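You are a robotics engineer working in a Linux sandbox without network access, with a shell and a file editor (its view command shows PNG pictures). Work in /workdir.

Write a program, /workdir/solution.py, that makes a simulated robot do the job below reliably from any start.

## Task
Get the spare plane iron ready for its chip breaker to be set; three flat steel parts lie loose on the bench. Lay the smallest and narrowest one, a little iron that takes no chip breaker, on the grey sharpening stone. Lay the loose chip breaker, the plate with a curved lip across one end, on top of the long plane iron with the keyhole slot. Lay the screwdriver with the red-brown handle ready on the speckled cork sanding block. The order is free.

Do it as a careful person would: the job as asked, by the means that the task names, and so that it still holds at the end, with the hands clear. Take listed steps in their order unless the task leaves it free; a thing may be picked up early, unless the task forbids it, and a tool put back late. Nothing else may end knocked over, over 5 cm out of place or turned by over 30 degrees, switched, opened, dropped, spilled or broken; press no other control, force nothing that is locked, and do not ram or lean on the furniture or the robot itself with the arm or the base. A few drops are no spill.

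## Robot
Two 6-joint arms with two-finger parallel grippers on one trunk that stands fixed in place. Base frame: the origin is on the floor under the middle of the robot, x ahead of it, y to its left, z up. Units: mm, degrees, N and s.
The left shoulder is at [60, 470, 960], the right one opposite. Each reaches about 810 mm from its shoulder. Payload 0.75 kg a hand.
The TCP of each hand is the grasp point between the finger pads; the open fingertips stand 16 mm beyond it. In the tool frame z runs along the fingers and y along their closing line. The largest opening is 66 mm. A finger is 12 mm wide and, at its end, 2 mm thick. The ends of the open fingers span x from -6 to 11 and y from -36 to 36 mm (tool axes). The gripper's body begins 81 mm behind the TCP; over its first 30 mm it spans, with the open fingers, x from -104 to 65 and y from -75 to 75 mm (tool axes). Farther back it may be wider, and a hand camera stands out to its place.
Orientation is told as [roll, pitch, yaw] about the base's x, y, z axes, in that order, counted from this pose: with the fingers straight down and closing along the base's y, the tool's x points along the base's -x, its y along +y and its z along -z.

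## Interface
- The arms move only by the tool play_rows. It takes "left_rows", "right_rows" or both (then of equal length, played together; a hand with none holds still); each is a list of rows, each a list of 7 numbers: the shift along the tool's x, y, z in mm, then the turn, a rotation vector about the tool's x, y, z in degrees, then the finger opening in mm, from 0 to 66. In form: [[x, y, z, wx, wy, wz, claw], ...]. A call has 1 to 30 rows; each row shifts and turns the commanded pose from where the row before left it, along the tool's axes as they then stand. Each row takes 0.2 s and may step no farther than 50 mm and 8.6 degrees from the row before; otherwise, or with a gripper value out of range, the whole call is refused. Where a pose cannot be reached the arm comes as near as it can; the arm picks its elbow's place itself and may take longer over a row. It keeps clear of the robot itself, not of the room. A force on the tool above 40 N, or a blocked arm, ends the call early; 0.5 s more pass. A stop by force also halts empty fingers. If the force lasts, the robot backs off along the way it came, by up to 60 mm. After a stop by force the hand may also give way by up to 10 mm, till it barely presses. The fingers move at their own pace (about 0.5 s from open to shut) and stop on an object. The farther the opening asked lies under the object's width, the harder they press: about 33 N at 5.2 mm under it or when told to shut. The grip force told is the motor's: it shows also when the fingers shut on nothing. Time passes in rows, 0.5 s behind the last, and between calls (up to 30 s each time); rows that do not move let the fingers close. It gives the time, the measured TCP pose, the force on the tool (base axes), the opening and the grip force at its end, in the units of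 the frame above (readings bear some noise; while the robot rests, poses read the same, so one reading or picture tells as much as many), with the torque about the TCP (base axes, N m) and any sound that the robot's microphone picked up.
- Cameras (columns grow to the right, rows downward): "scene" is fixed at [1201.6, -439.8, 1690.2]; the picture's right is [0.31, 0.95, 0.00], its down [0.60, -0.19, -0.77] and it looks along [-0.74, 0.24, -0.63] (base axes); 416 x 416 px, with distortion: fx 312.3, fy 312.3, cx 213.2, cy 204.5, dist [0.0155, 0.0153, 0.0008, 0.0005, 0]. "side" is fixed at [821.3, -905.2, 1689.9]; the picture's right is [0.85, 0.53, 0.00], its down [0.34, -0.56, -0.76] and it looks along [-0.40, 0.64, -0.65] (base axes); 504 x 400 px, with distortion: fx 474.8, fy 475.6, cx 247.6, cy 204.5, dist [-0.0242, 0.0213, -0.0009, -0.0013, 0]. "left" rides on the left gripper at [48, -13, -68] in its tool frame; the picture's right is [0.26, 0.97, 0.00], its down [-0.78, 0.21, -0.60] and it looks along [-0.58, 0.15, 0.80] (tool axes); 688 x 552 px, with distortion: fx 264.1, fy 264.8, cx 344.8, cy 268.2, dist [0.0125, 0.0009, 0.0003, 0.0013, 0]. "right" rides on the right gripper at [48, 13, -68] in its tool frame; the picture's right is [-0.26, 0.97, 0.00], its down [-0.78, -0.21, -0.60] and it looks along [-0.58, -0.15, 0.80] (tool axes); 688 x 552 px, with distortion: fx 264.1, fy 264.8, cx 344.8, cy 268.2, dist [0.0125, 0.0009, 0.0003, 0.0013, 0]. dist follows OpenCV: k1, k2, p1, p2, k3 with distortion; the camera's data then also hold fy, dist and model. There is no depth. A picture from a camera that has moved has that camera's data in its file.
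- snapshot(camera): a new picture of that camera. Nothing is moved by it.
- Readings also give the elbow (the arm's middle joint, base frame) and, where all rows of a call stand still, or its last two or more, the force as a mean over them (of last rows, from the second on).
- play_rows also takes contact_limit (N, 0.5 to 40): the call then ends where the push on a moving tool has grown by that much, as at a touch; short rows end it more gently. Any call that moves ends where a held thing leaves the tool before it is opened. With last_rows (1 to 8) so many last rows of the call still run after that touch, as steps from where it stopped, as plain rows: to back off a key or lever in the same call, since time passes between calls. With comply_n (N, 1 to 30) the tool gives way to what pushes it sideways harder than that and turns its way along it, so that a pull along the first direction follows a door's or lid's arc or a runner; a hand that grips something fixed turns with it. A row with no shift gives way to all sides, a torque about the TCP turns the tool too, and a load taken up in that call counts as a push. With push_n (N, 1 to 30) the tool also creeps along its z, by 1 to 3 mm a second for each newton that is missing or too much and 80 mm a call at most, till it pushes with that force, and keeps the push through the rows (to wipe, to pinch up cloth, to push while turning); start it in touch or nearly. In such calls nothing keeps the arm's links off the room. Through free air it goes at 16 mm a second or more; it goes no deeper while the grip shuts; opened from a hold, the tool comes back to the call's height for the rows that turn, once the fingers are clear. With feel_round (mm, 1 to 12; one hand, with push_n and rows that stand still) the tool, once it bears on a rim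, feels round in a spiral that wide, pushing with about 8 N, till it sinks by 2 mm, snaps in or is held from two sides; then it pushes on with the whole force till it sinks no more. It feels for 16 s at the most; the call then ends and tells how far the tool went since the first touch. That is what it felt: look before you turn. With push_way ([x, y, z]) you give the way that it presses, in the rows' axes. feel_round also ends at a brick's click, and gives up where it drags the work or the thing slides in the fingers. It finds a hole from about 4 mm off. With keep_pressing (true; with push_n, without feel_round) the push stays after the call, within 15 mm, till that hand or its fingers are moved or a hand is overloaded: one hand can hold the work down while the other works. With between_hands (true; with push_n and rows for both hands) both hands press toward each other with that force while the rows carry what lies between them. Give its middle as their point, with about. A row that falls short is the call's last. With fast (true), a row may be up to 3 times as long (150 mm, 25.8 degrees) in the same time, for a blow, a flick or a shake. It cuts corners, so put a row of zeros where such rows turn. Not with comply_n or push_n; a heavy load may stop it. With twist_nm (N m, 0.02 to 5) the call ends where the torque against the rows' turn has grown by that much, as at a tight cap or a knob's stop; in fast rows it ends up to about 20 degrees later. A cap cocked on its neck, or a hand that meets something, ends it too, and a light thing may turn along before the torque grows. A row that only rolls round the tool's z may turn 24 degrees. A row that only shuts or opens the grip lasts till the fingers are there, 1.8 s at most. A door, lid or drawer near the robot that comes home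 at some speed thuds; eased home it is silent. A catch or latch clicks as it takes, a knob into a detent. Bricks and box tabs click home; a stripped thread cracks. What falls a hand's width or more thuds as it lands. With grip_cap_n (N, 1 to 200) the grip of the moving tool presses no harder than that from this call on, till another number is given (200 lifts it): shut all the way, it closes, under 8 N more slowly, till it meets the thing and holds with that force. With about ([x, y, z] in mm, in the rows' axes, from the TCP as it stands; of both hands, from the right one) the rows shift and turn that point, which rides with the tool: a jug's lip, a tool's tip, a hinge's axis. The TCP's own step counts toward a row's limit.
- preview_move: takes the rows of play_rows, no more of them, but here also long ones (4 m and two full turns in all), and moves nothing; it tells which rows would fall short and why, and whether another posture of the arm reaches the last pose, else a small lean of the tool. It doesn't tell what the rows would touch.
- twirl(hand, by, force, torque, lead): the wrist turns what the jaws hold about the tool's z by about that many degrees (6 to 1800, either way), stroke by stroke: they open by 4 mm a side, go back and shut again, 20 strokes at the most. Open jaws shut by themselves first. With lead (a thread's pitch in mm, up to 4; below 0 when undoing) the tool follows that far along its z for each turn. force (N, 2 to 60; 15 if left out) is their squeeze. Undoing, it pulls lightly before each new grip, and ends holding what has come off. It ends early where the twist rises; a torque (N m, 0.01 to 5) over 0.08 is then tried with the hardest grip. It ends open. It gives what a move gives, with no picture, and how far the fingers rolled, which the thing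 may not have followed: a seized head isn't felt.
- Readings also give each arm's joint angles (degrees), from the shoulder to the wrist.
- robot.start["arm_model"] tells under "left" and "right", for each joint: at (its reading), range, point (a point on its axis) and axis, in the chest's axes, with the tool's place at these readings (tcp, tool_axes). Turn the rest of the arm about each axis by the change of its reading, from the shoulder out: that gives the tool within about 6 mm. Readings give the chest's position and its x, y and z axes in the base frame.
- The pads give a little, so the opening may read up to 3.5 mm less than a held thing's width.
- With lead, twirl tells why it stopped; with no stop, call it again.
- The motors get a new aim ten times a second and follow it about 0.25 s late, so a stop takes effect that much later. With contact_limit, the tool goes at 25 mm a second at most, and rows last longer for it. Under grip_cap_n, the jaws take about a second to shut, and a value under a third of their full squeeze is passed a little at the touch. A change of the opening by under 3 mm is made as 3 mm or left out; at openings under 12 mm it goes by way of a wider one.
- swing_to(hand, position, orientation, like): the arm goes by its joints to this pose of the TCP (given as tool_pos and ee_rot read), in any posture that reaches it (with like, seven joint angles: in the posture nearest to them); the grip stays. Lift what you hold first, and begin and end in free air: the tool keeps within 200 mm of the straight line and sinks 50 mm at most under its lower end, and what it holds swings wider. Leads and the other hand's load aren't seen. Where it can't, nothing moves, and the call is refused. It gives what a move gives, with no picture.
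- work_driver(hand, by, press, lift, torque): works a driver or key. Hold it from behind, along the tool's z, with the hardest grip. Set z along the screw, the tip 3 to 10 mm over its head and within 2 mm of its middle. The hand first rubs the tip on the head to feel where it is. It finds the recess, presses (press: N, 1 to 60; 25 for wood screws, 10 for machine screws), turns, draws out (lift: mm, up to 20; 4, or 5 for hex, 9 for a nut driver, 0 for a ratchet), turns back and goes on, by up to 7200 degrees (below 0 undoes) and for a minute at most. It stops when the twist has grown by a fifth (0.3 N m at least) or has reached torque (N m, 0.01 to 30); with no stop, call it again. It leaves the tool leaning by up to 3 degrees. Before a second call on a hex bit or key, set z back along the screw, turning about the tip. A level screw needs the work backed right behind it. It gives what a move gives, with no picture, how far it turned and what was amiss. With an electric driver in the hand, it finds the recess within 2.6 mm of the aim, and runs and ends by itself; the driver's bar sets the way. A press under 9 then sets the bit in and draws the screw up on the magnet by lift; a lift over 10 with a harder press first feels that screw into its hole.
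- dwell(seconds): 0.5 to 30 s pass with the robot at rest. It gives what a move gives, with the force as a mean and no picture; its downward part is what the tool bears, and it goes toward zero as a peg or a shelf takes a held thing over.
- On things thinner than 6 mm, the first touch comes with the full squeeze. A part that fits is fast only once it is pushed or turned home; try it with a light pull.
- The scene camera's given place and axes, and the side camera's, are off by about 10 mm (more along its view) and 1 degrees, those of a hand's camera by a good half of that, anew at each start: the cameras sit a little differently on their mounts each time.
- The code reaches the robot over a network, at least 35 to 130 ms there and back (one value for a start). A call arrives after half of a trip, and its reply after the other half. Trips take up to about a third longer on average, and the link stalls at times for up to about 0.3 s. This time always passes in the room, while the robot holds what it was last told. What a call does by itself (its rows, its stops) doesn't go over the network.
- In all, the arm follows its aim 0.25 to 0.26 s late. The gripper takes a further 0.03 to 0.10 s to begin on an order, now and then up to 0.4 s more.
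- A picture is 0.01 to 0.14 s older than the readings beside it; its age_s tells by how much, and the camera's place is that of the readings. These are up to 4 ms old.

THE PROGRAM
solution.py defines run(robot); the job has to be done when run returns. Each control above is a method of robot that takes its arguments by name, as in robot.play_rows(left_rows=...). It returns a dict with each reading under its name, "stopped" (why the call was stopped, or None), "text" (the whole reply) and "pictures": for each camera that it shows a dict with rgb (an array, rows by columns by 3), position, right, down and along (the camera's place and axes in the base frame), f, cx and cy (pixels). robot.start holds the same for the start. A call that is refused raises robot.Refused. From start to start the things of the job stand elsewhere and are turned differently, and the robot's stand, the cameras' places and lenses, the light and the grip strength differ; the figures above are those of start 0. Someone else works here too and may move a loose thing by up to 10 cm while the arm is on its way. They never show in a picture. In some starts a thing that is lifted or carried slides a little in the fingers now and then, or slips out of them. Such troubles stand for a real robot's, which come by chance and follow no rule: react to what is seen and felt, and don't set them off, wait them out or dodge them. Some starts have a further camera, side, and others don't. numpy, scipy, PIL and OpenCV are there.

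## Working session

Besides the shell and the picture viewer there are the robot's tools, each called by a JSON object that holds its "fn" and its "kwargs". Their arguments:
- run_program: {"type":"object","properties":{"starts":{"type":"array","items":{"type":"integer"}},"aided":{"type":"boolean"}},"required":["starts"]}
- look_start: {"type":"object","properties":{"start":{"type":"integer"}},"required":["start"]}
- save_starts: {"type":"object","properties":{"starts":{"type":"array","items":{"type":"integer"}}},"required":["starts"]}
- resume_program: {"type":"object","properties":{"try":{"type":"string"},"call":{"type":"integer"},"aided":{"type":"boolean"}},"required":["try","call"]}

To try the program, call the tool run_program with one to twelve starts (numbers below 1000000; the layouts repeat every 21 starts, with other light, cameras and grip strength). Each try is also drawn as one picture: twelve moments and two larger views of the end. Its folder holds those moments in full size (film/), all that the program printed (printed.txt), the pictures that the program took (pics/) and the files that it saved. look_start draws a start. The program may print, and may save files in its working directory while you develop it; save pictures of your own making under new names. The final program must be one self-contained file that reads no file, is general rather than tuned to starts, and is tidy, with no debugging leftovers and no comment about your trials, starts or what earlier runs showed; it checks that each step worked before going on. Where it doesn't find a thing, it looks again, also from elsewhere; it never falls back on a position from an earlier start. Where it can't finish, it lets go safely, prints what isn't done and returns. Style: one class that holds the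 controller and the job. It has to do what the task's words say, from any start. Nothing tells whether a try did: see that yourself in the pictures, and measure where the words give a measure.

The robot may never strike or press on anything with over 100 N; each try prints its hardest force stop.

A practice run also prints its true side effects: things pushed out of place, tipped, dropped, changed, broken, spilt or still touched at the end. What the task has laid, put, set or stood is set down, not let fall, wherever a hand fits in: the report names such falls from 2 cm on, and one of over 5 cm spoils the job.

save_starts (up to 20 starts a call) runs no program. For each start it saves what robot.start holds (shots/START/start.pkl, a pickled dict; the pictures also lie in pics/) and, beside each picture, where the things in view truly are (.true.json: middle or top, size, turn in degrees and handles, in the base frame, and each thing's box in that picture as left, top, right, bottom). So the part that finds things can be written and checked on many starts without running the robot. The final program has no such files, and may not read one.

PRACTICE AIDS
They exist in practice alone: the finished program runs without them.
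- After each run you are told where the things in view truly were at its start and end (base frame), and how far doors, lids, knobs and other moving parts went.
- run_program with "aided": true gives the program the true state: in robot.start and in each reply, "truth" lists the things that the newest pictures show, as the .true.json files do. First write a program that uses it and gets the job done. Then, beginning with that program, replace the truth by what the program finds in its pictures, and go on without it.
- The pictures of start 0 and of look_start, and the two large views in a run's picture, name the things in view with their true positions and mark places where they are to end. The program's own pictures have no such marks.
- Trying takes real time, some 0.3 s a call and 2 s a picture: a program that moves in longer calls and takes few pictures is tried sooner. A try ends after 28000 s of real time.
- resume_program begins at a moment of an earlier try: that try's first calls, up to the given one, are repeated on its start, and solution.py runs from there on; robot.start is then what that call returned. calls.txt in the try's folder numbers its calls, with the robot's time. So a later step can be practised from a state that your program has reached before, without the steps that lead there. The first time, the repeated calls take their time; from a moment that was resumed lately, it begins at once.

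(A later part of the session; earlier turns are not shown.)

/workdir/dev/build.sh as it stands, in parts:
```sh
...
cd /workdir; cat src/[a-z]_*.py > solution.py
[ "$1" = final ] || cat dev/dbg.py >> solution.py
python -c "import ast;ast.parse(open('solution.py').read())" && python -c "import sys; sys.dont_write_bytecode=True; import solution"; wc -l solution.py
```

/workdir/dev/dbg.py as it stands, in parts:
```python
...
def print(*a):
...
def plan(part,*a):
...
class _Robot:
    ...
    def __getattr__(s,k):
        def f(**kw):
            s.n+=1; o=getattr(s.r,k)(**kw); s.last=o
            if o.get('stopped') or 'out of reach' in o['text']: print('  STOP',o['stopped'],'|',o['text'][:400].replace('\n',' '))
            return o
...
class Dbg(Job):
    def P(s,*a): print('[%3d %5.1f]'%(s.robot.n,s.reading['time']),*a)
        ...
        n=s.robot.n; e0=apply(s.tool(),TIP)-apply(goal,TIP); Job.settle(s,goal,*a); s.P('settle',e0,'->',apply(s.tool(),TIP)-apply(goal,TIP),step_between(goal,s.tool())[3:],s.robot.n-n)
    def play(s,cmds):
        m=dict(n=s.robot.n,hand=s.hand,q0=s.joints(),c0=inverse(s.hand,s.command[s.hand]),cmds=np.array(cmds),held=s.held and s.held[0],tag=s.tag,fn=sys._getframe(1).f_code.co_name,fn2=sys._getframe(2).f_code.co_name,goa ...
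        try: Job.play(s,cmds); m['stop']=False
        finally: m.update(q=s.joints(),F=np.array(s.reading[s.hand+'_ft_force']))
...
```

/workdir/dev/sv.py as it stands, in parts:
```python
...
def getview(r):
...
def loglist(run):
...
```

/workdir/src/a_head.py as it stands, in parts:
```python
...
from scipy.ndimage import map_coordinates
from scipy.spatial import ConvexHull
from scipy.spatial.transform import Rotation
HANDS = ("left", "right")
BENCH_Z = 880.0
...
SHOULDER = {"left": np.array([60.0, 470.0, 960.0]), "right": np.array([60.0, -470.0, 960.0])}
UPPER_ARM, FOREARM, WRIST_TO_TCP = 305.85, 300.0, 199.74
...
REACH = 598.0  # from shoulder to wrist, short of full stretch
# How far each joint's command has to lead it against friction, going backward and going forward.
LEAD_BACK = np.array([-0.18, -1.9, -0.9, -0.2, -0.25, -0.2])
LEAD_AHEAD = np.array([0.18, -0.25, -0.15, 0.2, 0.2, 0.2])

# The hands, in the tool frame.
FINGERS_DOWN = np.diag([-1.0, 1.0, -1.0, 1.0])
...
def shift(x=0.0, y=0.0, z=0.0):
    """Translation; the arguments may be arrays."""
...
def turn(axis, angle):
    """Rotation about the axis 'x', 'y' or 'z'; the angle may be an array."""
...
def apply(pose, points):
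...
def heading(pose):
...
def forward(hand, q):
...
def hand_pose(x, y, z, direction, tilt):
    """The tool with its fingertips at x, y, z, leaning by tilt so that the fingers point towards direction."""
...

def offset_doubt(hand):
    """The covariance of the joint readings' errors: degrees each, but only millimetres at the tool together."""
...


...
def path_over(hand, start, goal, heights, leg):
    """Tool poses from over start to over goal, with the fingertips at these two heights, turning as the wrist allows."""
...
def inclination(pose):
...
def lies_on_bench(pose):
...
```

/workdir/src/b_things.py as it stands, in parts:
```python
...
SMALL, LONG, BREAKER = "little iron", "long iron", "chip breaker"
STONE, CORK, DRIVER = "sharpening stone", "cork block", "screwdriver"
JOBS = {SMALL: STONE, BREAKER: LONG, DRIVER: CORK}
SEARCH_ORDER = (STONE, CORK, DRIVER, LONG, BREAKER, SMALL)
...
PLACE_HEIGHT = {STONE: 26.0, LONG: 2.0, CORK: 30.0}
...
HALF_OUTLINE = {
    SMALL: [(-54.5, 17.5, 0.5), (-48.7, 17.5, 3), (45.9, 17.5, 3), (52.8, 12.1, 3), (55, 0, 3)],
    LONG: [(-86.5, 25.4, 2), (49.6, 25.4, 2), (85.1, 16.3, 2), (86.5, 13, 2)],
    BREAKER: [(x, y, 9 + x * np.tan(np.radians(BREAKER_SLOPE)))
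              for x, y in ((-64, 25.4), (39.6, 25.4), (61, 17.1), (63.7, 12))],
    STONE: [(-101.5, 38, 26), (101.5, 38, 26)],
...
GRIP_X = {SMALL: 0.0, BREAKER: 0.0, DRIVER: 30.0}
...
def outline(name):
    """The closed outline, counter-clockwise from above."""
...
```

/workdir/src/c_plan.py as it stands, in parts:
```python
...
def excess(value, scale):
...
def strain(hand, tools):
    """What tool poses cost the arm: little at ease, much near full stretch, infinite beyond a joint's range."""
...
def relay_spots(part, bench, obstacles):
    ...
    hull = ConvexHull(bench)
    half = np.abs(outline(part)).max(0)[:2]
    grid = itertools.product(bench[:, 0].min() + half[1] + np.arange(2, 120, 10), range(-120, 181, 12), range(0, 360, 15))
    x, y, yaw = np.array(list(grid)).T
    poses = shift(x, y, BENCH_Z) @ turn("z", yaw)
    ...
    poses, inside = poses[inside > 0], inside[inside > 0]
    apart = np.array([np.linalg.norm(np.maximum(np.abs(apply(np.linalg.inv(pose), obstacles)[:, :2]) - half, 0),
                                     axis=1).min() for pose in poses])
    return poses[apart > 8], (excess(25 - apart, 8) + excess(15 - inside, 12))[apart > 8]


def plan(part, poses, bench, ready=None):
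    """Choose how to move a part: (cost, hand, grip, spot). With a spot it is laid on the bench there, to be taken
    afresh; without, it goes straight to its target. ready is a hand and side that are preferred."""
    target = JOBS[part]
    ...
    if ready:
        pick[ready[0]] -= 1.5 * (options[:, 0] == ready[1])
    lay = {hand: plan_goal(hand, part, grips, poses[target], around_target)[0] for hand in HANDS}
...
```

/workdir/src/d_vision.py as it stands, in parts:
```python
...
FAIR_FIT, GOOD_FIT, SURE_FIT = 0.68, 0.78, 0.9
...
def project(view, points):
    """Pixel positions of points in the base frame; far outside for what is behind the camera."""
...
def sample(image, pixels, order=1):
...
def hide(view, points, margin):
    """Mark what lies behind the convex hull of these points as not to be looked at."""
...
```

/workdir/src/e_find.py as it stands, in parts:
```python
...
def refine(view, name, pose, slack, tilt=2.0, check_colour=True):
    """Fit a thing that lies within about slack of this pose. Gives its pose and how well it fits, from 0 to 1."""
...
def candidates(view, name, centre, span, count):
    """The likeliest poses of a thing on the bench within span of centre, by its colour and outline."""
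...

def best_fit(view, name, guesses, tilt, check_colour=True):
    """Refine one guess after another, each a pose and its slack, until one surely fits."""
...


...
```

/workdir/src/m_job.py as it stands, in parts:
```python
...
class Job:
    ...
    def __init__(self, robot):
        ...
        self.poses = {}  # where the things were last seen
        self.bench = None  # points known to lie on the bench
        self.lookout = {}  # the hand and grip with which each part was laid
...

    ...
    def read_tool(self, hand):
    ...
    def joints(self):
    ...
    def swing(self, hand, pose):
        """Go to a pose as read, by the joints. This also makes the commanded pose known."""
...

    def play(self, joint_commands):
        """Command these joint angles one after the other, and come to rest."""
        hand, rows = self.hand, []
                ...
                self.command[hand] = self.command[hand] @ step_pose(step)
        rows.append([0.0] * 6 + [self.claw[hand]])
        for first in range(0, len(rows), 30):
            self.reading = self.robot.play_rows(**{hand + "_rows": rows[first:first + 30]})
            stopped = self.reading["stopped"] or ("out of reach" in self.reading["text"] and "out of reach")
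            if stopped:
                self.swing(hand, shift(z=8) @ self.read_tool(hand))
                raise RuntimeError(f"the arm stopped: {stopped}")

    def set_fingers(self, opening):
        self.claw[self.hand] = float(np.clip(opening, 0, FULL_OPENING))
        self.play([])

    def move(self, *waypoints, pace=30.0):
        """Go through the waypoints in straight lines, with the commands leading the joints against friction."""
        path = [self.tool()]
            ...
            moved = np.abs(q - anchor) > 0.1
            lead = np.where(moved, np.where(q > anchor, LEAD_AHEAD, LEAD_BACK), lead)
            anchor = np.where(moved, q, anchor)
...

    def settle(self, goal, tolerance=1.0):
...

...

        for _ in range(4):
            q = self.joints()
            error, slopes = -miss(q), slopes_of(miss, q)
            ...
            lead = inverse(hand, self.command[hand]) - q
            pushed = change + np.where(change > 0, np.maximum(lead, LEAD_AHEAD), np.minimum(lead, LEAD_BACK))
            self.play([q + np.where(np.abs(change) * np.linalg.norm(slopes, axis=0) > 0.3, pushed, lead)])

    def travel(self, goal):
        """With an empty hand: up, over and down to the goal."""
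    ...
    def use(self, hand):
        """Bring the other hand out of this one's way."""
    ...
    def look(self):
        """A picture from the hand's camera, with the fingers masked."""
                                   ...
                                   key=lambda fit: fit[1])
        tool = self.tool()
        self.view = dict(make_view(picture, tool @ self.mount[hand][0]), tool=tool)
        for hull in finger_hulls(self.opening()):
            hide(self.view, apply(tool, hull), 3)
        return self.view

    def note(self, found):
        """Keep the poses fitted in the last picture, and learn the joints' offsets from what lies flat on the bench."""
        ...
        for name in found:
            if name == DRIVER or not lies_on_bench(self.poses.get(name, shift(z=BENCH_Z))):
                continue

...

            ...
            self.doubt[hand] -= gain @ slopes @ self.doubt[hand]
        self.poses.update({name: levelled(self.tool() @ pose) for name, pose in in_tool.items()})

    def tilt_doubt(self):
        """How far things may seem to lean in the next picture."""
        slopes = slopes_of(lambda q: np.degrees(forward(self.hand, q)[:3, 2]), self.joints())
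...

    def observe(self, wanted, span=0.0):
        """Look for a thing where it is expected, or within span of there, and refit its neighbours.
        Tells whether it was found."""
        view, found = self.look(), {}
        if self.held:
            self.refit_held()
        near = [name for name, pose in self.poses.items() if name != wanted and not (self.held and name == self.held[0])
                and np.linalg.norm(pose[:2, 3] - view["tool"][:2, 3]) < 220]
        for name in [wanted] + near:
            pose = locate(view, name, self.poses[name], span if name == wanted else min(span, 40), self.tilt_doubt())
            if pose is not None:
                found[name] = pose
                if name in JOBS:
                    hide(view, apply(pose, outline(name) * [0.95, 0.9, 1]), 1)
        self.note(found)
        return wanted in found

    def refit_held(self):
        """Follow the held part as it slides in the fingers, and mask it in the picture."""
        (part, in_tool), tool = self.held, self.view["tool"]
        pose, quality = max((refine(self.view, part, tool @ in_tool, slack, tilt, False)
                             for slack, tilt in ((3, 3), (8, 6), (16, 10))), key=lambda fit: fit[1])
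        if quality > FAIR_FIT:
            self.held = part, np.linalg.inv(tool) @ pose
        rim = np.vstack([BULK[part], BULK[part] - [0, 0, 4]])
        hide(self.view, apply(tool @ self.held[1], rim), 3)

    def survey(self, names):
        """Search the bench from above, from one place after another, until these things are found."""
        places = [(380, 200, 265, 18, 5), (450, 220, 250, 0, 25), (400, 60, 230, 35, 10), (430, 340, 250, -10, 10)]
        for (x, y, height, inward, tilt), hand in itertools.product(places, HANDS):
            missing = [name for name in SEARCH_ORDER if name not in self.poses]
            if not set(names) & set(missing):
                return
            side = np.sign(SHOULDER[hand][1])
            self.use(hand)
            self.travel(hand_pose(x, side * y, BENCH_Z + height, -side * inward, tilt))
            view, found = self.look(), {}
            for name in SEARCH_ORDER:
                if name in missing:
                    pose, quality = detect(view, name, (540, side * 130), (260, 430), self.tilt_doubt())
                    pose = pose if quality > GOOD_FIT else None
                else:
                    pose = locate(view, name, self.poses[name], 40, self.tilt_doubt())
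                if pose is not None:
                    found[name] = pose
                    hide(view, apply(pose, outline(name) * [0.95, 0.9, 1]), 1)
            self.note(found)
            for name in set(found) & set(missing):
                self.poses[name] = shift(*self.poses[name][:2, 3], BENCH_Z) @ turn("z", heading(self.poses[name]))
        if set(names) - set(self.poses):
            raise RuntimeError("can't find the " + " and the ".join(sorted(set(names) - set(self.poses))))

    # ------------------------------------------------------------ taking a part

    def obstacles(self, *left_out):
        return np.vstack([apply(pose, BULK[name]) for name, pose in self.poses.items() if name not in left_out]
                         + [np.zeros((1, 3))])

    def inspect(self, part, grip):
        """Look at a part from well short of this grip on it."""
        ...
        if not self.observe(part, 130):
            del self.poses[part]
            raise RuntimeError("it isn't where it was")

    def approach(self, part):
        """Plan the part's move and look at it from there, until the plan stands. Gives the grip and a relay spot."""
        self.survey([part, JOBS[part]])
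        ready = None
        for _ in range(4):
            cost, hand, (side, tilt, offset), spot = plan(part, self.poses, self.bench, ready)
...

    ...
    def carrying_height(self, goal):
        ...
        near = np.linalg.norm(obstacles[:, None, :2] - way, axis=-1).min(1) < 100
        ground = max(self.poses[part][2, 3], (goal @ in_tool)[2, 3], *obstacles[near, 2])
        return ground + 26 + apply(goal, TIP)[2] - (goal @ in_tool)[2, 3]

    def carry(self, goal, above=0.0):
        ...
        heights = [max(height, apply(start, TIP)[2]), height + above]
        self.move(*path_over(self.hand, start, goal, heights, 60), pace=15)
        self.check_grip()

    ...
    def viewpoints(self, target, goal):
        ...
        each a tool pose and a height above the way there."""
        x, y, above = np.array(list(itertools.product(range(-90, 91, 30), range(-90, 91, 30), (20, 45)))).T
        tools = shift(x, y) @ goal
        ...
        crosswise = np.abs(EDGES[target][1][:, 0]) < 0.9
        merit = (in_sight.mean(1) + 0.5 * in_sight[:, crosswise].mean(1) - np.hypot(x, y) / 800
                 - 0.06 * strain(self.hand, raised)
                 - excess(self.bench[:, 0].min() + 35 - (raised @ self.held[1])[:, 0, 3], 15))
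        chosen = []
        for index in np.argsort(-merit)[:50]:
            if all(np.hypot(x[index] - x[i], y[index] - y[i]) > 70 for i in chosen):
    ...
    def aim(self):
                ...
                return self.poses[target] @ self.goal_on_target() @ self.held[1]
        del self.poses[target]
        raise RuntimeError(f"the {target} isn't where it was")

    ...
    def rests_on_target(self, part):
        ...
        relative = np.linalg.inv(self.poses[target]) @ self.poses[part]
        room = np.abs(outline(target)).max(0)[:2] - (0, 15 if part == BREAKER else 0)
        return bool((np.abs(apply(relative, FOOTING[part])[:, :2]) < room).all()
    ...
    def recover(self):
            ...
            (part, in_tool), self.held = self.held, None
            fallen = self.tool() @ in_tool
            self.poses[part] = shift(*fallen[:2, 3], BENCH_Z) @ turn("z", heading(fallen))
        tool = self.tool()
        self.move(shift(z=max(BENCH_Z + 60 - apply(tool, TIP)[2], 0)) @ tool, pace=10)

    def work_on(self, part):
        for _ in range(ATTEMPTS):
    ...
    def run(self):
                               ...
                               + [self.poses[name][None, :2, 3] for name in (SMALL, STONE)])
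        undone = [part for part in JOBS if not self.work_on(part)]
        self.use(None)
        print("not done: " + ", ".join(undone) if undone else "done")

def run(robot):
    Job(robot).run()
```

```bash
cd /workdir; python - <<'E'
p='src/a_head.py'; s=open(p).read()
s=s.replace('''# How far each joint's command has to lead it against friction, going backward and going forward.
LEAD_BACK = np.array([-0.18, -1.9, -0.9, -0.2, -0.25, -0.2])
LEAD_AHEAD = np.array([0.18, -0.25, -0.15, 0.2, 0.2, 0.2])
''','')
s=s.replace('''def offset_doubt''','''def friction_leads(q):
    """How far each joint's command has to lead it against friction, going backward and going forward."""
    lever = (UPPER_ARM * np.sin(np.radians(q[1])) + FOREARM * np.sin(np.radians(q[1] + q[2]))) / 500
    return (np.array([-0.18, -1.15 - 1.35 * lever, -1.0, -0.25, -0.25, -0.17]),
            np.array([0.18, -0.28, -0.1, 0.2, 0.22, 0.17]))


def offset_doubt''')
s=s.replace("from scipy.spatial import ConvexHull","from scipy.optimize import linprog\nfrom scipy.spatial import ConvexHull")
open(p,'w').write(s)

p='src/b_things.py'; s=open(p).read()
s+='''HALF_SIZE = {name: np.abs(outline(name)).max(0)[:2] for name in HALF_OUTLINE}


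def distances(name, pose, points):
    """How far points lie, seen from above, outside the rectangle round a thing; below 0 inside it."""
    beyond = np.abs(apply(np.linalg.inv(pose), points)[..., :2]) - HALF_SIZE[name]
    return np.linalg.norm(np.maximum(beyond, 0), axis=-1) + np.minimum(beyond.max(-1), 0)


def resting(name, pose, poses):
    """The pose in which a thing that is let go here comes to lie on the bench and the other things."""
    flat = shift(*pose[:2, 3], BENCH_Z) @ turn("z", heading(pose))
    grid = np.array(list(itertools.product(np.linspace(-1, 1, 15), np.linspace(-1, 1, 7), [0]))) * [*HALF_SIZE[name], 0]
    heights = np.zeros(len(grid))
    for other in set(poses) & set(PLACE_HEIGHT) if name in JOBS else ():
        heights = np.maximum(heights, PLACE_HEIGHT[other] * (distances(other, poses[other], apply(flat, grid)) < 0))
    if heights.max() < 5:
        return flat
    along, across, height = linprog([GRIP_X[name], 0, 1], -(grid + [0, 0, 1]), -heights, bounds=(None, None)).x
    return flat @ shift(z=height) @ turn("y", -np.degrees(np.arctan(along))) @ turn("x", np.degrees(np.arctan(across)))
'''
open(p,'w').write(s)

p='src/c_plan.py'; s=open(p).read()
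s=s.replace('''    half = np.abs(outline(part)).max(0)[:2]
    grid = itertools.product(bench[:, 0].min() + half[1] +''','''    grid = itertools.product(bench[:, 0].min() + HALF_SIZE[part][1] +''')
s=s.replace('''    apart = np.array([np.linalg.norm(np.maximum(np.abs(apply(np.linalg.inv(pose), obstacles)[:, :2]) - half, 0),
                                     axis=1).min() for pose in poses])
''','''    apart = np.array([distances(part, pose, obstacles).min() for pose in poses])
''')
s=s.replace("def plan(part, poses, bench, ready=None):","def plan(part, poses, bench, ready, preference):")
s=s.replace("ready is a hand and side that are preferred.","The hand and side that are ready cost less by preference.")
s=s.replace("pick[ready[0]] -= 1.5 *","pick[ready[0]] -= preference *")
s+='''

def way_out(part, pose, obstacles):
    """The shortest level shift that draws a part clear of what lies on or against it."""
    angles, lengths = np.radians(np.arange(0, 360, 30))[:, None], np.arange(0, 81, 5)
    shifts = shift(lengths * np.cos(angles), lengths * np.sin(angles))
    apart = distances(part, shifts @ pose, obstacles[np.linalg.norm(obstacles - pose[:3, 3], axis=1) < 160])
    crowding = np.maximum(4 - apart, 0).sum(-1)
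    cost = lengths + 3 * crowding + 0.2 * np.cumsum(crowding, axis=1)
    return shifts[np.unravel_index(cost.argmin(), cost.shape)]
'''
open(p,'w').write(s)

p='src/e_find.py'; s=open(p).read()
a=s.index("def best_fit(")
s=s[:a]+'''def best_fit(view, name, guesses, tilt):
    """Refine one guess after another, each a pose and its slack, until one surely fits."""
    best = (None, 0.0)
    for pose, slack in guesses:
        fit = refine(view, name, pose, slack, tilt if inclination(pose) < 1 else 8.0, lies_on_bench(pose))
        best = max(best, fit, key=lambda fit: fit[1])
        if best[1] > SURE_FIT:
            break
    return best


def detect(view, name, poses, centre, span, tilt):
    """Search the bench for a thing. Gives its pose and how well it fits."""
    variants = ([shift(x) for x in (0, -12, 12)] if name == DRIVER else
                turn("z", [0, 180]) if name in (SMALL, LONG, BREAKER) else [np.eye(4)])
    guesses = ((resting(name, pose @ variant, poses), slack) for pose in candidates(view, name, centre, span, 8)
               for slack in (7, 14) for variant in variants)
    return best_fit(view, name, guesses, tilt)


def locate(view, name, poses, span, tilt):
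    """Find a thing at or near the pose it had, else within span of it. Gives its pose or None."""
    expected = poses[name]
    guesses = [(expected, 5), (expected, 10), (expected, 18)] + [(expected @ shift(x), 8) for x in (-12, 12, -24, 24)]
    best = best_fit(view, name, guesses, tilt)
    if best[1] < SURE_FIT and span:
        found = detect(view, name, poses, expected[:2, 3], (span, span), tilt)
        if found[1] > max(GOOD_FIT, best[1] + 0.1):
            best = found
    return best[0] if best[1] > FAIR_FIT else None


def locate_fallen(view, name, poses, tilt):
    """Find a part that fell near its known pose and may lean on other things. Gives its pose or None."""
    steps = sorted(itertools.product(range(-36, 37, 18), range(-48, 49, 12), (0, -18, 18)), key=np.linalg.norm)
    guesses = ((resting(name, poses[name] @ shift(x, y) @ turn("z", yaw), poses), 9) for x, y, yaw in steps)
    best = detect(view, name, poses, poses[name][:2, 3], (130, 130), tilt)
    if best[1] < SURE_FIT:
        best = max(best, best_fit(view, name, guesses, tilt + 3), key=lambda fit: fit[1])
    return best[0] if best[1] > GOOD_FIT else None


def share_in_sight(view, name, pose):
    return (sample(view["free"], project(view, apply(pose, outline_points(name))), 0) > 0).mean()
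'''.replace("outline_points(name)","BULK[name]")
open(p,'w').write(s)

p='src/m_job.py'; s=open(p).read()
a=s.index("        rows.append([0.0] * 6"); b=s.index("    def set_fingers")
s=s[:a]+'''        rows.append([0.0] * 6 + [self.claw[hand]])
        for first in range(0, len(rows), 30):
            self.reading = self.robot.play_rows(**{hand + "_rows": rows[first:first + 30]})
            if self.reading["stopped"]:
                self.command[hand] = self.read_tool(hand)
                if "force" not in self.reading["stopped"] or not retries:
                    raise RuntimeError(self.reading["stopped"].partition(";")[0])
                reached = np.abs(np.reshape(joint_commands, (-1, 6)) - self.joints()).max(1)
                return self.play(joint_commands[reached.argmin() if len(reached) else 0:], retries - 1)
            if "out of reach" in self.reading["text"]:
                self.swing(hand, shift(z=10) @ self.read_tool(hand))
                raise RuntimeError("a pose was out of reach")

'''+s[b:]
s=s.replace('''    def play(self, joint_commands):
        """Command these joint angles one after the other, and come to rest."""''','''    def play(self, joint_commands, retries=2):
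        """Command these joint angles one after the other, and come to rest. Friction alone can trip the force stop
        of a stretched arm, so the way is taken up again after one."""''')
s=s.replace("np.where(q > anchor, LEAD_AHEAD, LEAD_BACK)","np.where(q < anchor, *friction_leads(q))")
s=s.replace('''            pushed = change + np.where(change > 0, np.maximum(lead, LEAD_AHEAD), np.minimum(lead, LEAD_BACK))
''','''            back, ahead = friction_leads(q)
            pushed = change + np.where(change > 0, np.maximum(lead, ahead), np.minimum(lead, back))
''')
a=s.index("    def observe(self"); b=s.index("    def refit_held")
s=s[:a]+'''    def observe(self, wanted, span=0.0):
        """Look for a thing where it is expected, or within span of there, and follow the things around it.
        Tells whether it was found."""
        view, found = self.look(), {}
        if self.held:
            self.refit_held()
        for name in sorted(self.poses, key=lambda name: (name != wanted, -self.poses[name][2, 3] // 15)):
            in_sight = share_in_sight(view, name, self.poses[name])
            near = np.linalg.norm(self.poses[name][:2, 3] - view["tool"][:2, 3]) < 220
            if name == wanted and name in self.fallen:
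                pose = locate_fallen(view, name, self.poses, self.tilt_doubt())
            elif name == wanted:
                pose = locate(view, name, self.poses, span, self.tilt_doubt())
            elif near and in_sight > 0.3 and not (self.held and name == self.held[0]):
                pose = locate(view, name, self.poses, 120 * (in_sight > 0.6), self.tilt_doubt())
            else:
                continue
            if pose is not None:
                found[name] = pose
                if name in JOBS:
                    hide(view, apply(pose, outline(name) * [0.95, 0.9, 1]), 1)
        self.note(found)
        return wanted in found

'''+s[b:]
a=s.index("    def survey(self"); b=s.index("    # ------------------------------------------------------------ taking")
s=s[:a]+'''    def survey(self, names):
        """Search the bench from above, from one place after another, until these things are found."""
        places = [(380, 200, 265, 18, 5), (450, 220, 250, 0, 25), (400, 60, 230, 35, 10), (430, 340, 250, -10, 10)]
        hands = sorted(HANDS, key=lambda hand: hand != self.hand)
        for (x, y, height, inward, tilt), hand in itertools.product(places, hands):
            if not self.missing & set(names):
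                return
            side = np.sign(SHOULDER[hand][1])
            self.use(hand)
            self.travel(hand_pose(x, side * y, BENCH_Z + height, -side * inward, tilt))
            view, found = self.look(), {}
            for name in sorted(SEARCH_ORDER, key=lambda name: name not in self.fallen):
                pose = None
                if name in self.fallen:
                    pose = locate_fallen(view, name, self.poses, self.tilt_doubt())
                elif name in self.poses:
                    pose = locate(view, name, self.poses, 120, self.tilt_doubt())
                if pose is None and name in self.missing:
                    pose, quality = detect(view, name, {}, (540, side * 130), (260, 430), self.tilt_doubt())
                    pose = pose if quality > GOOD_FIT else None
                if pose is not None:
                    found[name] = pose
                    hide(view, apply(pose, outline(name) * [0.95, 0.9, 1]), 1)
            self.note(found)
        if self.missing & set(names):
            raise RuntimeError("can't find the " + " and the ".join(sorted(self.missing & set(names))))

'''+s[b:]
s=s.replace('''        self.bench = None''','''        self.missing = set(SEARCH_ORDER)  # the things that have to be searched for
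        self.fallen = set()  # the parts that left the fingers and were not seen since
        self.bench = None''')
s=s.replace('''            if name == DRIVER or not lies_on_bench(self.poses.get(name, shift(z=BENCH_Z))):''','''            if name in {DRIVER} | self.fallen or not lies_on_bench(self.poses.get(name, shift(z=BENCH_Z))):''')
s=s.replace('''for name, pose in in_tool.items()})
''','''for name, pose in in_tool.items()})
        self.missing -= set(found)
        self.fallen -= set(found)
''')
s=s.replace("            del self.poses[part]\n","            self.missing.add(part)\n").replace("        del self.poses[target]\n","        self.missing.add(target)\n")
s=s.replace('''        for _ in range(4):
            cost, hand, (side, tilt, offset), spot = plan(part, self.poses, self.bench, ready)''','''        for looks in range(4):
            cost, hand, (side, tilt, offset), spot = plan(part, self.poses, self.bench, ready, 2.0 * looks ** 3)''')
s=s.replace('''        tool = self.tool()
        if room.min() < 4 < room.max():
            tool = tool @ shift(y=10 * np.sign(room[1] - room[0]))
            self.move(tool, pace=4)
        self.move(shift(z=16) @ tool, pace=5)
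''','''        tool = self.tool()
        out = way_out(part, self.poses[part], self.obstacles(part)) if part == SMALL else np.eye(4)
        self.move(shift(z=2) @ tool, shift(z=2) @ out @ tool, shift(z=16) @ out @ tool, pace=5)
''')
s=s.replace("ground = max(self.poses[part][2, 3], (goal @ in_tool)[2, 3], *obstacles[near, 2])\n        return ground + 26 +","ground = max(BENCH_Z + PLACE_HEIGHT[CORK], self.poses[part][2, 3], *obstacles[near, 2])\n        return ground + 22 +")
s=s.replace("*path_over(self.hand, start, goal, heights, 60), pace=15)","*path_over(self.hand, start, goal, heights, 60), pace=20)")
s=s.replace("range(-90, 91, 30), range(-90, 91, 30), (20, 45))","range(-100, 101, 20), range(-100, 101, 20), (10, 35))")
s=s.replace('''        merit = (in_sight.mean(1) + 0.5 * in_sight[:, crosswise].mean(1) - np.hypot(x, y) / 800
                 - 0.06 * strain(self.hand, raised)
                 - excess(self.bench[:, 0].min() + 35 - (raised @ self.held[1])[:, 0, 3], 15))
''','''        (part, in_tool), obstacles = self.held, self.obstacles(self.held[0])
        detour = np.hypot(x, y) + np.linalg.norm(tools[:, :2, 3] - self.tool()[:2, 3], axis=1)
        over_rim = distances(part, raised @ in_tool, obstacles[obstacles[:, 2] > BENCH_Z + 15]).min(1, initial=99) < 8
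        merit = (np.minimum(in_sight.mean(1), 0.75) + 0.5 * np.minimum(in_sight[:, crosswise].mean(1), 0.6)
                 - detour / 400 - above / 400 - 0.1 * over_rim - 0.06 * strain(self.hand, raised)
                 - excess(self.bench[:, 0].min() + 35 - (raised @ in_tool)[:, 0, 3], 15))
''').replace("np.argsort(-merit)[:50]","np.argsort(-merit)[:120]")
s=s.replace("room = np.abs(outline(target)).max(0)[:2] -","room = HALF_SIZE[target] -")
s=s.replace('''            fallen = self.tool() @ in_tool
            self.poses[part] = shift(*fallen[:2, 3], BENCH_Z) @ turn("z", heading(fallen))
''','''            self.poses[part] = resting(part, self.tool() @ in_tool, self.poses)
            self.fallen.add(part)
''')
s=s.replace('''        self.survey([part, JOBS[part]])
        ready = None
''','''        if part in self.fallen - self.missing:
            over = shift(*self.poses[part][:2, 3], BENCH_Z + 20) @ turn("z", heading(self.tool() @ FINGERS_DOWN))
            self.inspect(part, np.linalg.inv(self.poses[part]) @ over @ hand_pose(10, 0, 0, 0, 15))
        self.survey([part, JOBS[part]])
        ready = None
''')
a=s.index("        undone = [part"); b=s.index("        self.use(None)")
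s=s[:a]+'''        placed = [part for part in JOBS if self.work_on(part)]
        undone = [part for part in JOBS if not (part in placed and (part == placed[-1] or self.still_in_place(part))
                                                or self.work_on(part))]
'''+s[b:]
s=s.replace('''    def work_on(self, part):''','''    def still_in_place(self, part):
        hand, grip = self.lookout[part]
        try:
            self.use(hand)
            self.inspect(part, grip)
        except RuntimeError:
            return False
        return self.rests_on_target(part)

    def work_on(self, part):''')
open(p,'w').write(s)
p='dev/dbg.py'; s=open(p).read()
s=s.replace("def play(s,cmds):","def play(s,cmds,*a):").replace("Job.play(s,cmds)","Job.play(s,cmds,*a)").replace("o['text'][:400]","o['text'][:0]")
s=s.replace("def run(robot):\n    J=","""_wo=way_out
def way_out(*a):
    r=_wo(*a); print('  way_out',r[:2,3]); return r
def run(robot):
    J=""")
open(p,'w').write(s)
E
dev/build.sh; cd dev; cat > t12.py <<'E'
from sv import *
L=loglist('010_start12')
for n in(67,74):
    r=[r for r in L if r['n']==n][0]; v=getview(r); P=dict(r['before']); 
    P[BREAKER]=[r for r in L if r['n']==67][0]['before'][BREAKER]
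    t=time.time(); Q=locate_fallen(v,BREAKER,P,2.); print(n,time.time()-t,Q is not None and (Q[:3,3],heading(Q),inclination(Q),refine(v,BREAKER,Q,3,3,False)[1]),[t for t in r['truth'] if t['name']=='spare chip breaker'])
E
python t12.py
```

```text
1244 solution.py
67 2.9794697761535645 False [{'name': 'spare chip breaker', 'centre': [555.0, -179.0, 893.0], 'size': [51.0, 128.0, 5.0], 'yaw': -91.0, 'tilt': 18, 'foot_top_z': [882.0, 903.0]}]
74 1.7586467266082764 (array([ 550.54, -183.41,  892.61]), np.float64(-1.8600523327028857), np.float64(20.135894307825478), np.float64(0.9838709677419355)) [{'name': 'spare chip breaker', 'centre': [555.0, -179.0, 893.0], 'size': [51.0, 128.0, 5.0], 'yaw': -91.0, 'tilt': 18, 'foot_top_z': [882.0, 903.0]}]
```

```bash
cd /workdir; wc -l src/*.py dev/*; cat src/a_head.py src/b_things.py
```

```text
   158 src/a_head.py
    88 src/b_things.py
   133 src/c_plan.py
   199 src/d_vision.py
   139 src/e_find.py
   466 src/m_job.py
    19 dev/ba.py
     4 dev/build.sh
    61 dev/dbg.py
    33 dev/exp_collect.py
    29 dev/exp_head.py
    22 dev/fing.py
    52 dev/fing2.py
    24 dev/fing3.py
    74 dev/fit.py
    40 dev/geo.py
    26 dev/kin.py
    17 dev/lay.py
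     4 dev/lg.sh
    31 dev/lib.py
    18 dev/mont.py
    10 dev/mounts.py
    12 dev/orth.py
    11 dev/pm.py
    10 dev/st.py
    14 dev/summ.py
    24 dev/sv.py
     9 dev/t1.py
    26 dev/t10.py
    21 dev/t11.py
     6 dev/t12.py
    15 dev/t2.py
    25 dev/t3.py
    10 dev/t4.py
    17 dev/t5.py
    13 dev/t6.py
    27 dev/t7.py
     4 dev/t8.py
    31 dev/t9.py
    16 dev/tplan.py
  1938 total
"""Lay the little iron on the stone, the chip breaker on the long iron and the screwdriver on the cork block.

Lengths are in mm and angles in degrees. A pose is a 4 x 4 matrix in the base frame. A thing's own frame has its
origin on the surface under its middle, x along its length (away from the edge, lip or blade) and z up.
"""
import itertools

import cv2
import numpy as np
from scipy.ndimage import map_coordinates
from scipy.optimize import linprog
from scipy.spatial import ConvexHull
from scipy.spatial.transform import Rotation

HANDS = ("left", "right")
BENCH_Z = 880.0

# The arms: shoulders, link lengths and the range of the six joints (the elbow is 0 when stretched).
SHOULDER = {"left": np.array([60.0, 470.0, 960.0]), "right": np.array([60.0, -470.0, 960.0])}
UPPER_ARM, FOREARM, WRIST_TO_TCP = 305.85, 300.0, 199.74
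JOINT_LOW = np.array([-170.0, -88.0, 28.0, -165.0, 8.0, -168.0])
JOINT_HIGH = np.array([170.0, 78.0, 160.0, 165.0, 118.0, 168.0])
REACH = 598.0  # from shoulder to wrist, short of full stretch

# The hands, in the tool frame.
FINGERS_DOWN = np.diag([-1.0, 1.0, -1.0, 1.0])
TIP = np.array([8.2, 0.0, 16.0])  # between the fingertips' corners on the camera's side
TIP_WIDTH, TIP_THICKNESS = 9.7, 2.3
FULL_OPENING = 66.0


# ---------------------------------------------------------------- poses and kinematics

def shift(x=0.0, y=0.0, z=0.0):
    """Translation; the arguments may be arrays."""
    offset = np.stack(np.broadcast_arrays(x, y, z), -1)
    pose = np.tile(np.eye(4), offset.shape[:-1] + (1, 1))
    pose[..., :3, 3] = offset
    return pose


def turn(axis, angle):
    """Rotation about the axis 'x', 'y' or 'z'; the angle may be an array."""
    angle = np.radians(angle)
    i, j = {"x": (1, 2), "y": (2, 0), "z": (0, 1)}[axis]
    pose = np.tile(np.eye(4), angle.shape + (1, 1))
    pose[..., i, i] = pose[..., j, j] = np.cos(angle)
    pose[..., j, i], pose[..., i, j] = np.sin(angle), -np.sin(angle)
    return pose


def step_pose(step):
    """The pose of a shift and a rotation vector."""
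    pose = shift(*step[:3])
    pose[:3, :3] = Rotation.from_rotvec(step[3:], degrees=True).as_matrix()
    return pose


def step_between(a, b):
    """The shift and rotation vector that lead from pose a to pose b, in a's axes."""
    relative = np.linalg.inv(a) @ b
    return np.r_[relative[:3, 3], Rotation.from_matrix(relative[:3, :3]).as_rotvec(degrees=True)]


def apply(pose, points):
    return np.asarray(points) @ np.swapaxes(pose[..., :3, :3], -1, -2) + (
        pose[:3, 3] if pose.ndim == 2 else pose[..., None, :3, 3])


def heading(pose):
    return np.degrees(np.arctan2(pose[..., 1, 0], pose[..., 0, 0]))


def wrap(angle):
    return (angle + 180.0) % 360.0 - 180.0


def forward(hand, q):
    return (shift(*SHOULDER[hand]) @ turn("z", q[0]) @ turn("y", q[1]) @ shift(z=UPPER_ARM) @ turn("y", q[2])
            @ shift(z=FOREARM) @ turn("z", q[3]) @ turn("y", q[4]) @ turn("z", q[5]) @ shift(z=WRIST_TO_TCP))


def slopes_of(measure, q):
    """How a measure changes with each of the six joint angles."""
    return np.array([measure(q + 0.01 * unit) - measure(q) for unit in np.eye(6)]).T / 0.01


def inverse(hand, tool):
    """Joint angles for tool poses, elbow up. Out of reach the elbow's angle is 0."""
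    wrist = tool[..., :3, 3] - WRIST_TO_TCP * tool[..., :3, 2] - SHOULDER[hand]
    base = np.degrees(np.arctan2(wrist[..., 1], wrist[..., 0]))
    cosine = np.clip(((wrist ** 2).sum(-1) - UPPER_ARM ** 2 - FOREARM ** 2) / (2 * UPPER_ARM * FOREARM), -1, 1)
    elbow = np.arccos(cosine)
    shoulder = np.degrees(np.arctan2(np.hypot(wrist[..., 0], wrist[..., 1]), wrist[..., 2])
                          - np.arctan2(FOREARM * np.sin(elbow), UPPER_ARM + FOREARM * cosine))
    elbow = np.degrees(elbow)
    m = turn("y", -shoulder - elbow) @ turn("z", -base) @ tool
    rest = np.degrees([np.arctan2(m[..., 1, 2], m[..., 0, 2]), np.arccos(np.clip(m[..., 2, 2], -1, 1)),
                       np.arctan2(m[..., 2, 1], -m[..., 2, 0])])
    return np.stack([base, shoulder, elbow, *rest], -1)


def hand_pose(x, y, z, direction, tilt):
    """The tool with its fingertips at x, y, z, leaning by tilt so that the fingers point towards direction."""
    return shift(x, y, z) @ turn("z", direction) @ turn("y", -np.asarray(tilt)) @ FINGERS_DOWN @ shift(*-TIP)



PARK = {hand: hand_pose(330, 0.85 * SHOULDER[hand][1], BENCH_Z + 250, 0, 10) for hand in HANDS}


def friction_leads(q):
    """How far each joint's command has to lead it against friction, going backward and going forward."""
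    lever = (UPPER_ARM * np.sin(np.radians(q[1])) + FOREARM * np.sin(np.radians(q[1] + q[2]))) / 500
    return (np.array([-0.18, -1.15 - 1.35 * lever, -1.0, -0.25, -0.25, -0.17]),
            np.array([0.18, -0.28, -0.1, 0.2, 0.22, 0.17]))


def offset_doubt(hand):
    """The covariance of the joint readings' errors: degrees each, but only millimetres at the tool together."""
    q = inverse(hand, hand_pose(500, 0.4 * SHOULDER[hand][1], BENCH_Z + 60, 0, 15))
    slopes = slopes_of(lambda q: forward(hand, q)[:3, 3], q) / 5.0
    return np.linalg.inv(np.diag(np.array([1.0, 0.7, 1.2, 2.2, 2.0, 2.5]) ** -2) + slopes.T @ slopes)


def within_reach(hand, tools):
    """Tool poses, drawn level towards the shoulder as far as the arm's reach demands."""
    wrist = tools[..., :3, 3] - WRIST_TO_TCP * tools[..., :3, 2] - SHOULDER[hand]
    share = np.sqrt(REACH ** 2 - wrist[..., 2] ** 2) / np.hypot(wrist[..., 0], wrist[..., 1])
    return shift(*(wrist[..., i] * np.minimum(share - 1, 0) for i in (0, 1))) @ tools


def path_over(hand, start, goal, heights, leg):
    """Tool poses from over start to over goal, with the fingertips at these two heights, turning as the wrist allows."""
    tips, directions, leans = [], [], []
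    for pose, height in zip((start, goal), heights):
        tip = apply(pose, TIP)
        outward = np.degrees(np.arctan2(*(tip - SHOULDER[hand])[1::-1]))
        direction = outward + wrap(heading(pose @ FINGERS_DOWN) - outward)
        tips.append(np.r_[tip[:2], height])
        directions.append(direction)
        leans.append(turn("z", -direction) @ shift(*-tip) @ pose @ shift(*TIP))
    count = int(max(np.linalg.norm(tips[1] - tips[0]), 2 * abs(directions[1] - directions[0])) / leg) + 1
    return [shift(*(tips[0] + s * (tips[1] - tips[0]))) @ turn("z", directions[0] + s * (directions[1] - directions[0]))
            @ leans[0] @ step_pose(s * step_between(*leans)) @ shift(*-TIP) for s in np.linspace(0, 1, count + 1)]


def inclination(pose):
    return np.degrees(np.arccos(np.clip(pose[2, 2], -1, 1)))


def levelled(pose):
    """A thing's pose without the slight lean that the errors of arm and fit give it."""
    return shift(*pose[:3, 3]) @ turn("z", heading(pose)) if inclination(pose) < 7 else pose


def lies_on_bench(pose):
    return inclination(pose) < 1 and pose[2, 3] < BENCH_Z + 14

# ---------------------------------------------------------------- the things

SMALL, LONG, BREAKER = "little iron", "long iron", "chip breaker"
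STONE, CORK, DRIVER = "sharpening stone", "cork block", "screwdriver"
JOBS = {SMALL: STONE, BREAKER: LONG, DRIVER: CORK}
SEARCH_ORDER = (STONE, CORK, DRIVER, LONG, BREAKER, SMALL)
ATTEMPTS = 8
PLACE_HEIGHT = {STONE: 26.0, LONG: 2.0, CORK: 30.0}

# Half outlines as (x, y, z) along the left side: of the top face, or for the screwdriver of its axis and radius.
BREAKER_SLOPE = 5.3
HALF_OUTLINE = {
    SMALL: [(-54.5, 17.5, 0.5), (-48.7, 17.5, 3), (45.9, 17.5, 3), (52.8, 12.1, 3), (55, 0, 3)],
    LONG: [(-86.5, 25.4, 2), (49.6, 25.4, 2), (85.1, 16.3, 2), (86.5, 13, 2)],
    BREAKER: [(x, y, 9 + x * np.tan(np.radians(BREAKER_SLOPE)))
              for x, y in ((-64, 25.4), (39.6, 25.4), (61, 17.1), (63.7, 12))],
    STONE: [(-101.5, 38, 26), (101.5, 38, 26)],
    CORK: [(-55, 31, 30), (55, 31, 30)],
    DRIVER: [(x, r, 10 + 0.07 * x) for x, r in (
        (-73, 6), (-61, 6), (-47, 2.4), (-24.2, 2.4), (-24, 7), (-11.7, 7), (-10.5, 10.5), (-1, 9.1), (13, 13),
        (27, 14.1), (45, 15.5), (57, 14.6), (67, 14), (73, 7.6))],
}
# How each part is gripped: where along it, its width there, and the fingertips' height over its support.
GRIP_X = {SMALL: 0.0, BREAKER: 0.0, DRIVER: 30.0}
GRIP_WIDTH = {SMALL: 35.0, BREAKER: 50.8, DRIVER: 31.0}
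GRIP_Z = {SMALL: 0.0, BREAKER: 2.5, DRIVER: 4.0}
# How far over that height the fingertips make their last stop, and how far under it they are told to go.
HOVER_Z = {SMALL: 9.0, BREAKER: 12.0, DRIVER: 14.0}
PRESS_Z = {SMALL: 5.0, BREAKER: 1.0, DRIVER: 0.0}
# The points of a part that have to lie over its target.
FOOTING = {
    SMALL: [(x, y, 0) for x in (-55, 55) for y in (-17.5, 17.5)],
    BREAKER: [(-64, 0, 0), (30, 0, 0)],
    DRIVER: [(-5, 0, 0), (50, 0, 0)],
}


def outline(name):
    """The closed outline, counter-clockwise from above."""
    left = np.array(HALF_OUTLINE[name], float)
    return np.vstack([left * [1, -1, 1], left[::-1][left[::-1, 1] > 0]])


def along_sides(corners, spacing, closed=True):
    """Evenly spread points on a polygon's sides, and the sides' directions there."""
    corners = np.asarray(corners, float)
    points, directions = [], []
    for a, b in zip(corners, np.roll(corners, -1, 0) if closed else corners[1:]):
        length = np.linalg.norm(b - a)
        count = int(length / spacing + 0.3)
        points += [a + (b - a) * (i + 0.5) / count for i in range(count)]
        directions += [(b - a) / length] * count
    return np.reshape(points, (-1, 3)), np.reshape(directions, (-1, 3))


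def bulk(name):
    """Points on the thing's upper rims, for keeping clear of it."""
    points = along_sides(outline(name), 6.0)[0]
    if name == DRIVER:
        points[:, 2] += 0.8 * np.abs(points[:, 1])
    if name == STONE:
        points = np.vstack([points, along_sides(outline(name) * [1.16, 1.21, 0.7], 8.0)[0]])
    return points


BULK = {name: bulk(name) for name in HALF_OUTLINE}

HALF_SIZE = {name: np.abs(outline(name)).max(0)[:2] for name in HALF_OUTLINE}


def distances(name, pose, points):
    """How far points lie, seen from above, outside the rectangle round a thing; below 0 inside it."""
    beyond = np.abs(apply(np.linalg.inv(pose), points)[..., :2]) - HALF_SIZE[name]
    return np.linalg.norm(np.maximum(beyond, 0), axis=-1) + np.minimum(beyond.max(-1), 0)


def resting(name, pose, poses):
    """The pose in which a thing that is let go here comes to lie on the bench and the other things."""
    flat = shift(*pose[:2, 3], BENCH_Z) @ turn("z", heading(pose))
    grid = np.array(list(itertools.product(np.linspace(-1, 1, 15), np.linspace(-1, 1, 7), [0]))) * [*HALF_SIZE[name], 0]
    heights = np.zeros(len(grid))
    for other in set(poses) & set(PLACE_HEIGHT) if name in JOBS else ():
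        heights = np.maximum(heights, PLACE_HEIGHT[other] * (distances(other, poses[other], apply(flat, grid)) < 0))
    if heights.max() < 5:
        return flat
    along, across, height = linprog([GRIP_X[name], 0, 1], -(grid + [0, 0, 1]), -heights, bounds=(None, None)).x
    return flat @ shift(z=height) @ turn("y", -np.degrees(np.arctan(along))) @ turn("x", np.degrees(np.arctan(across)))
```

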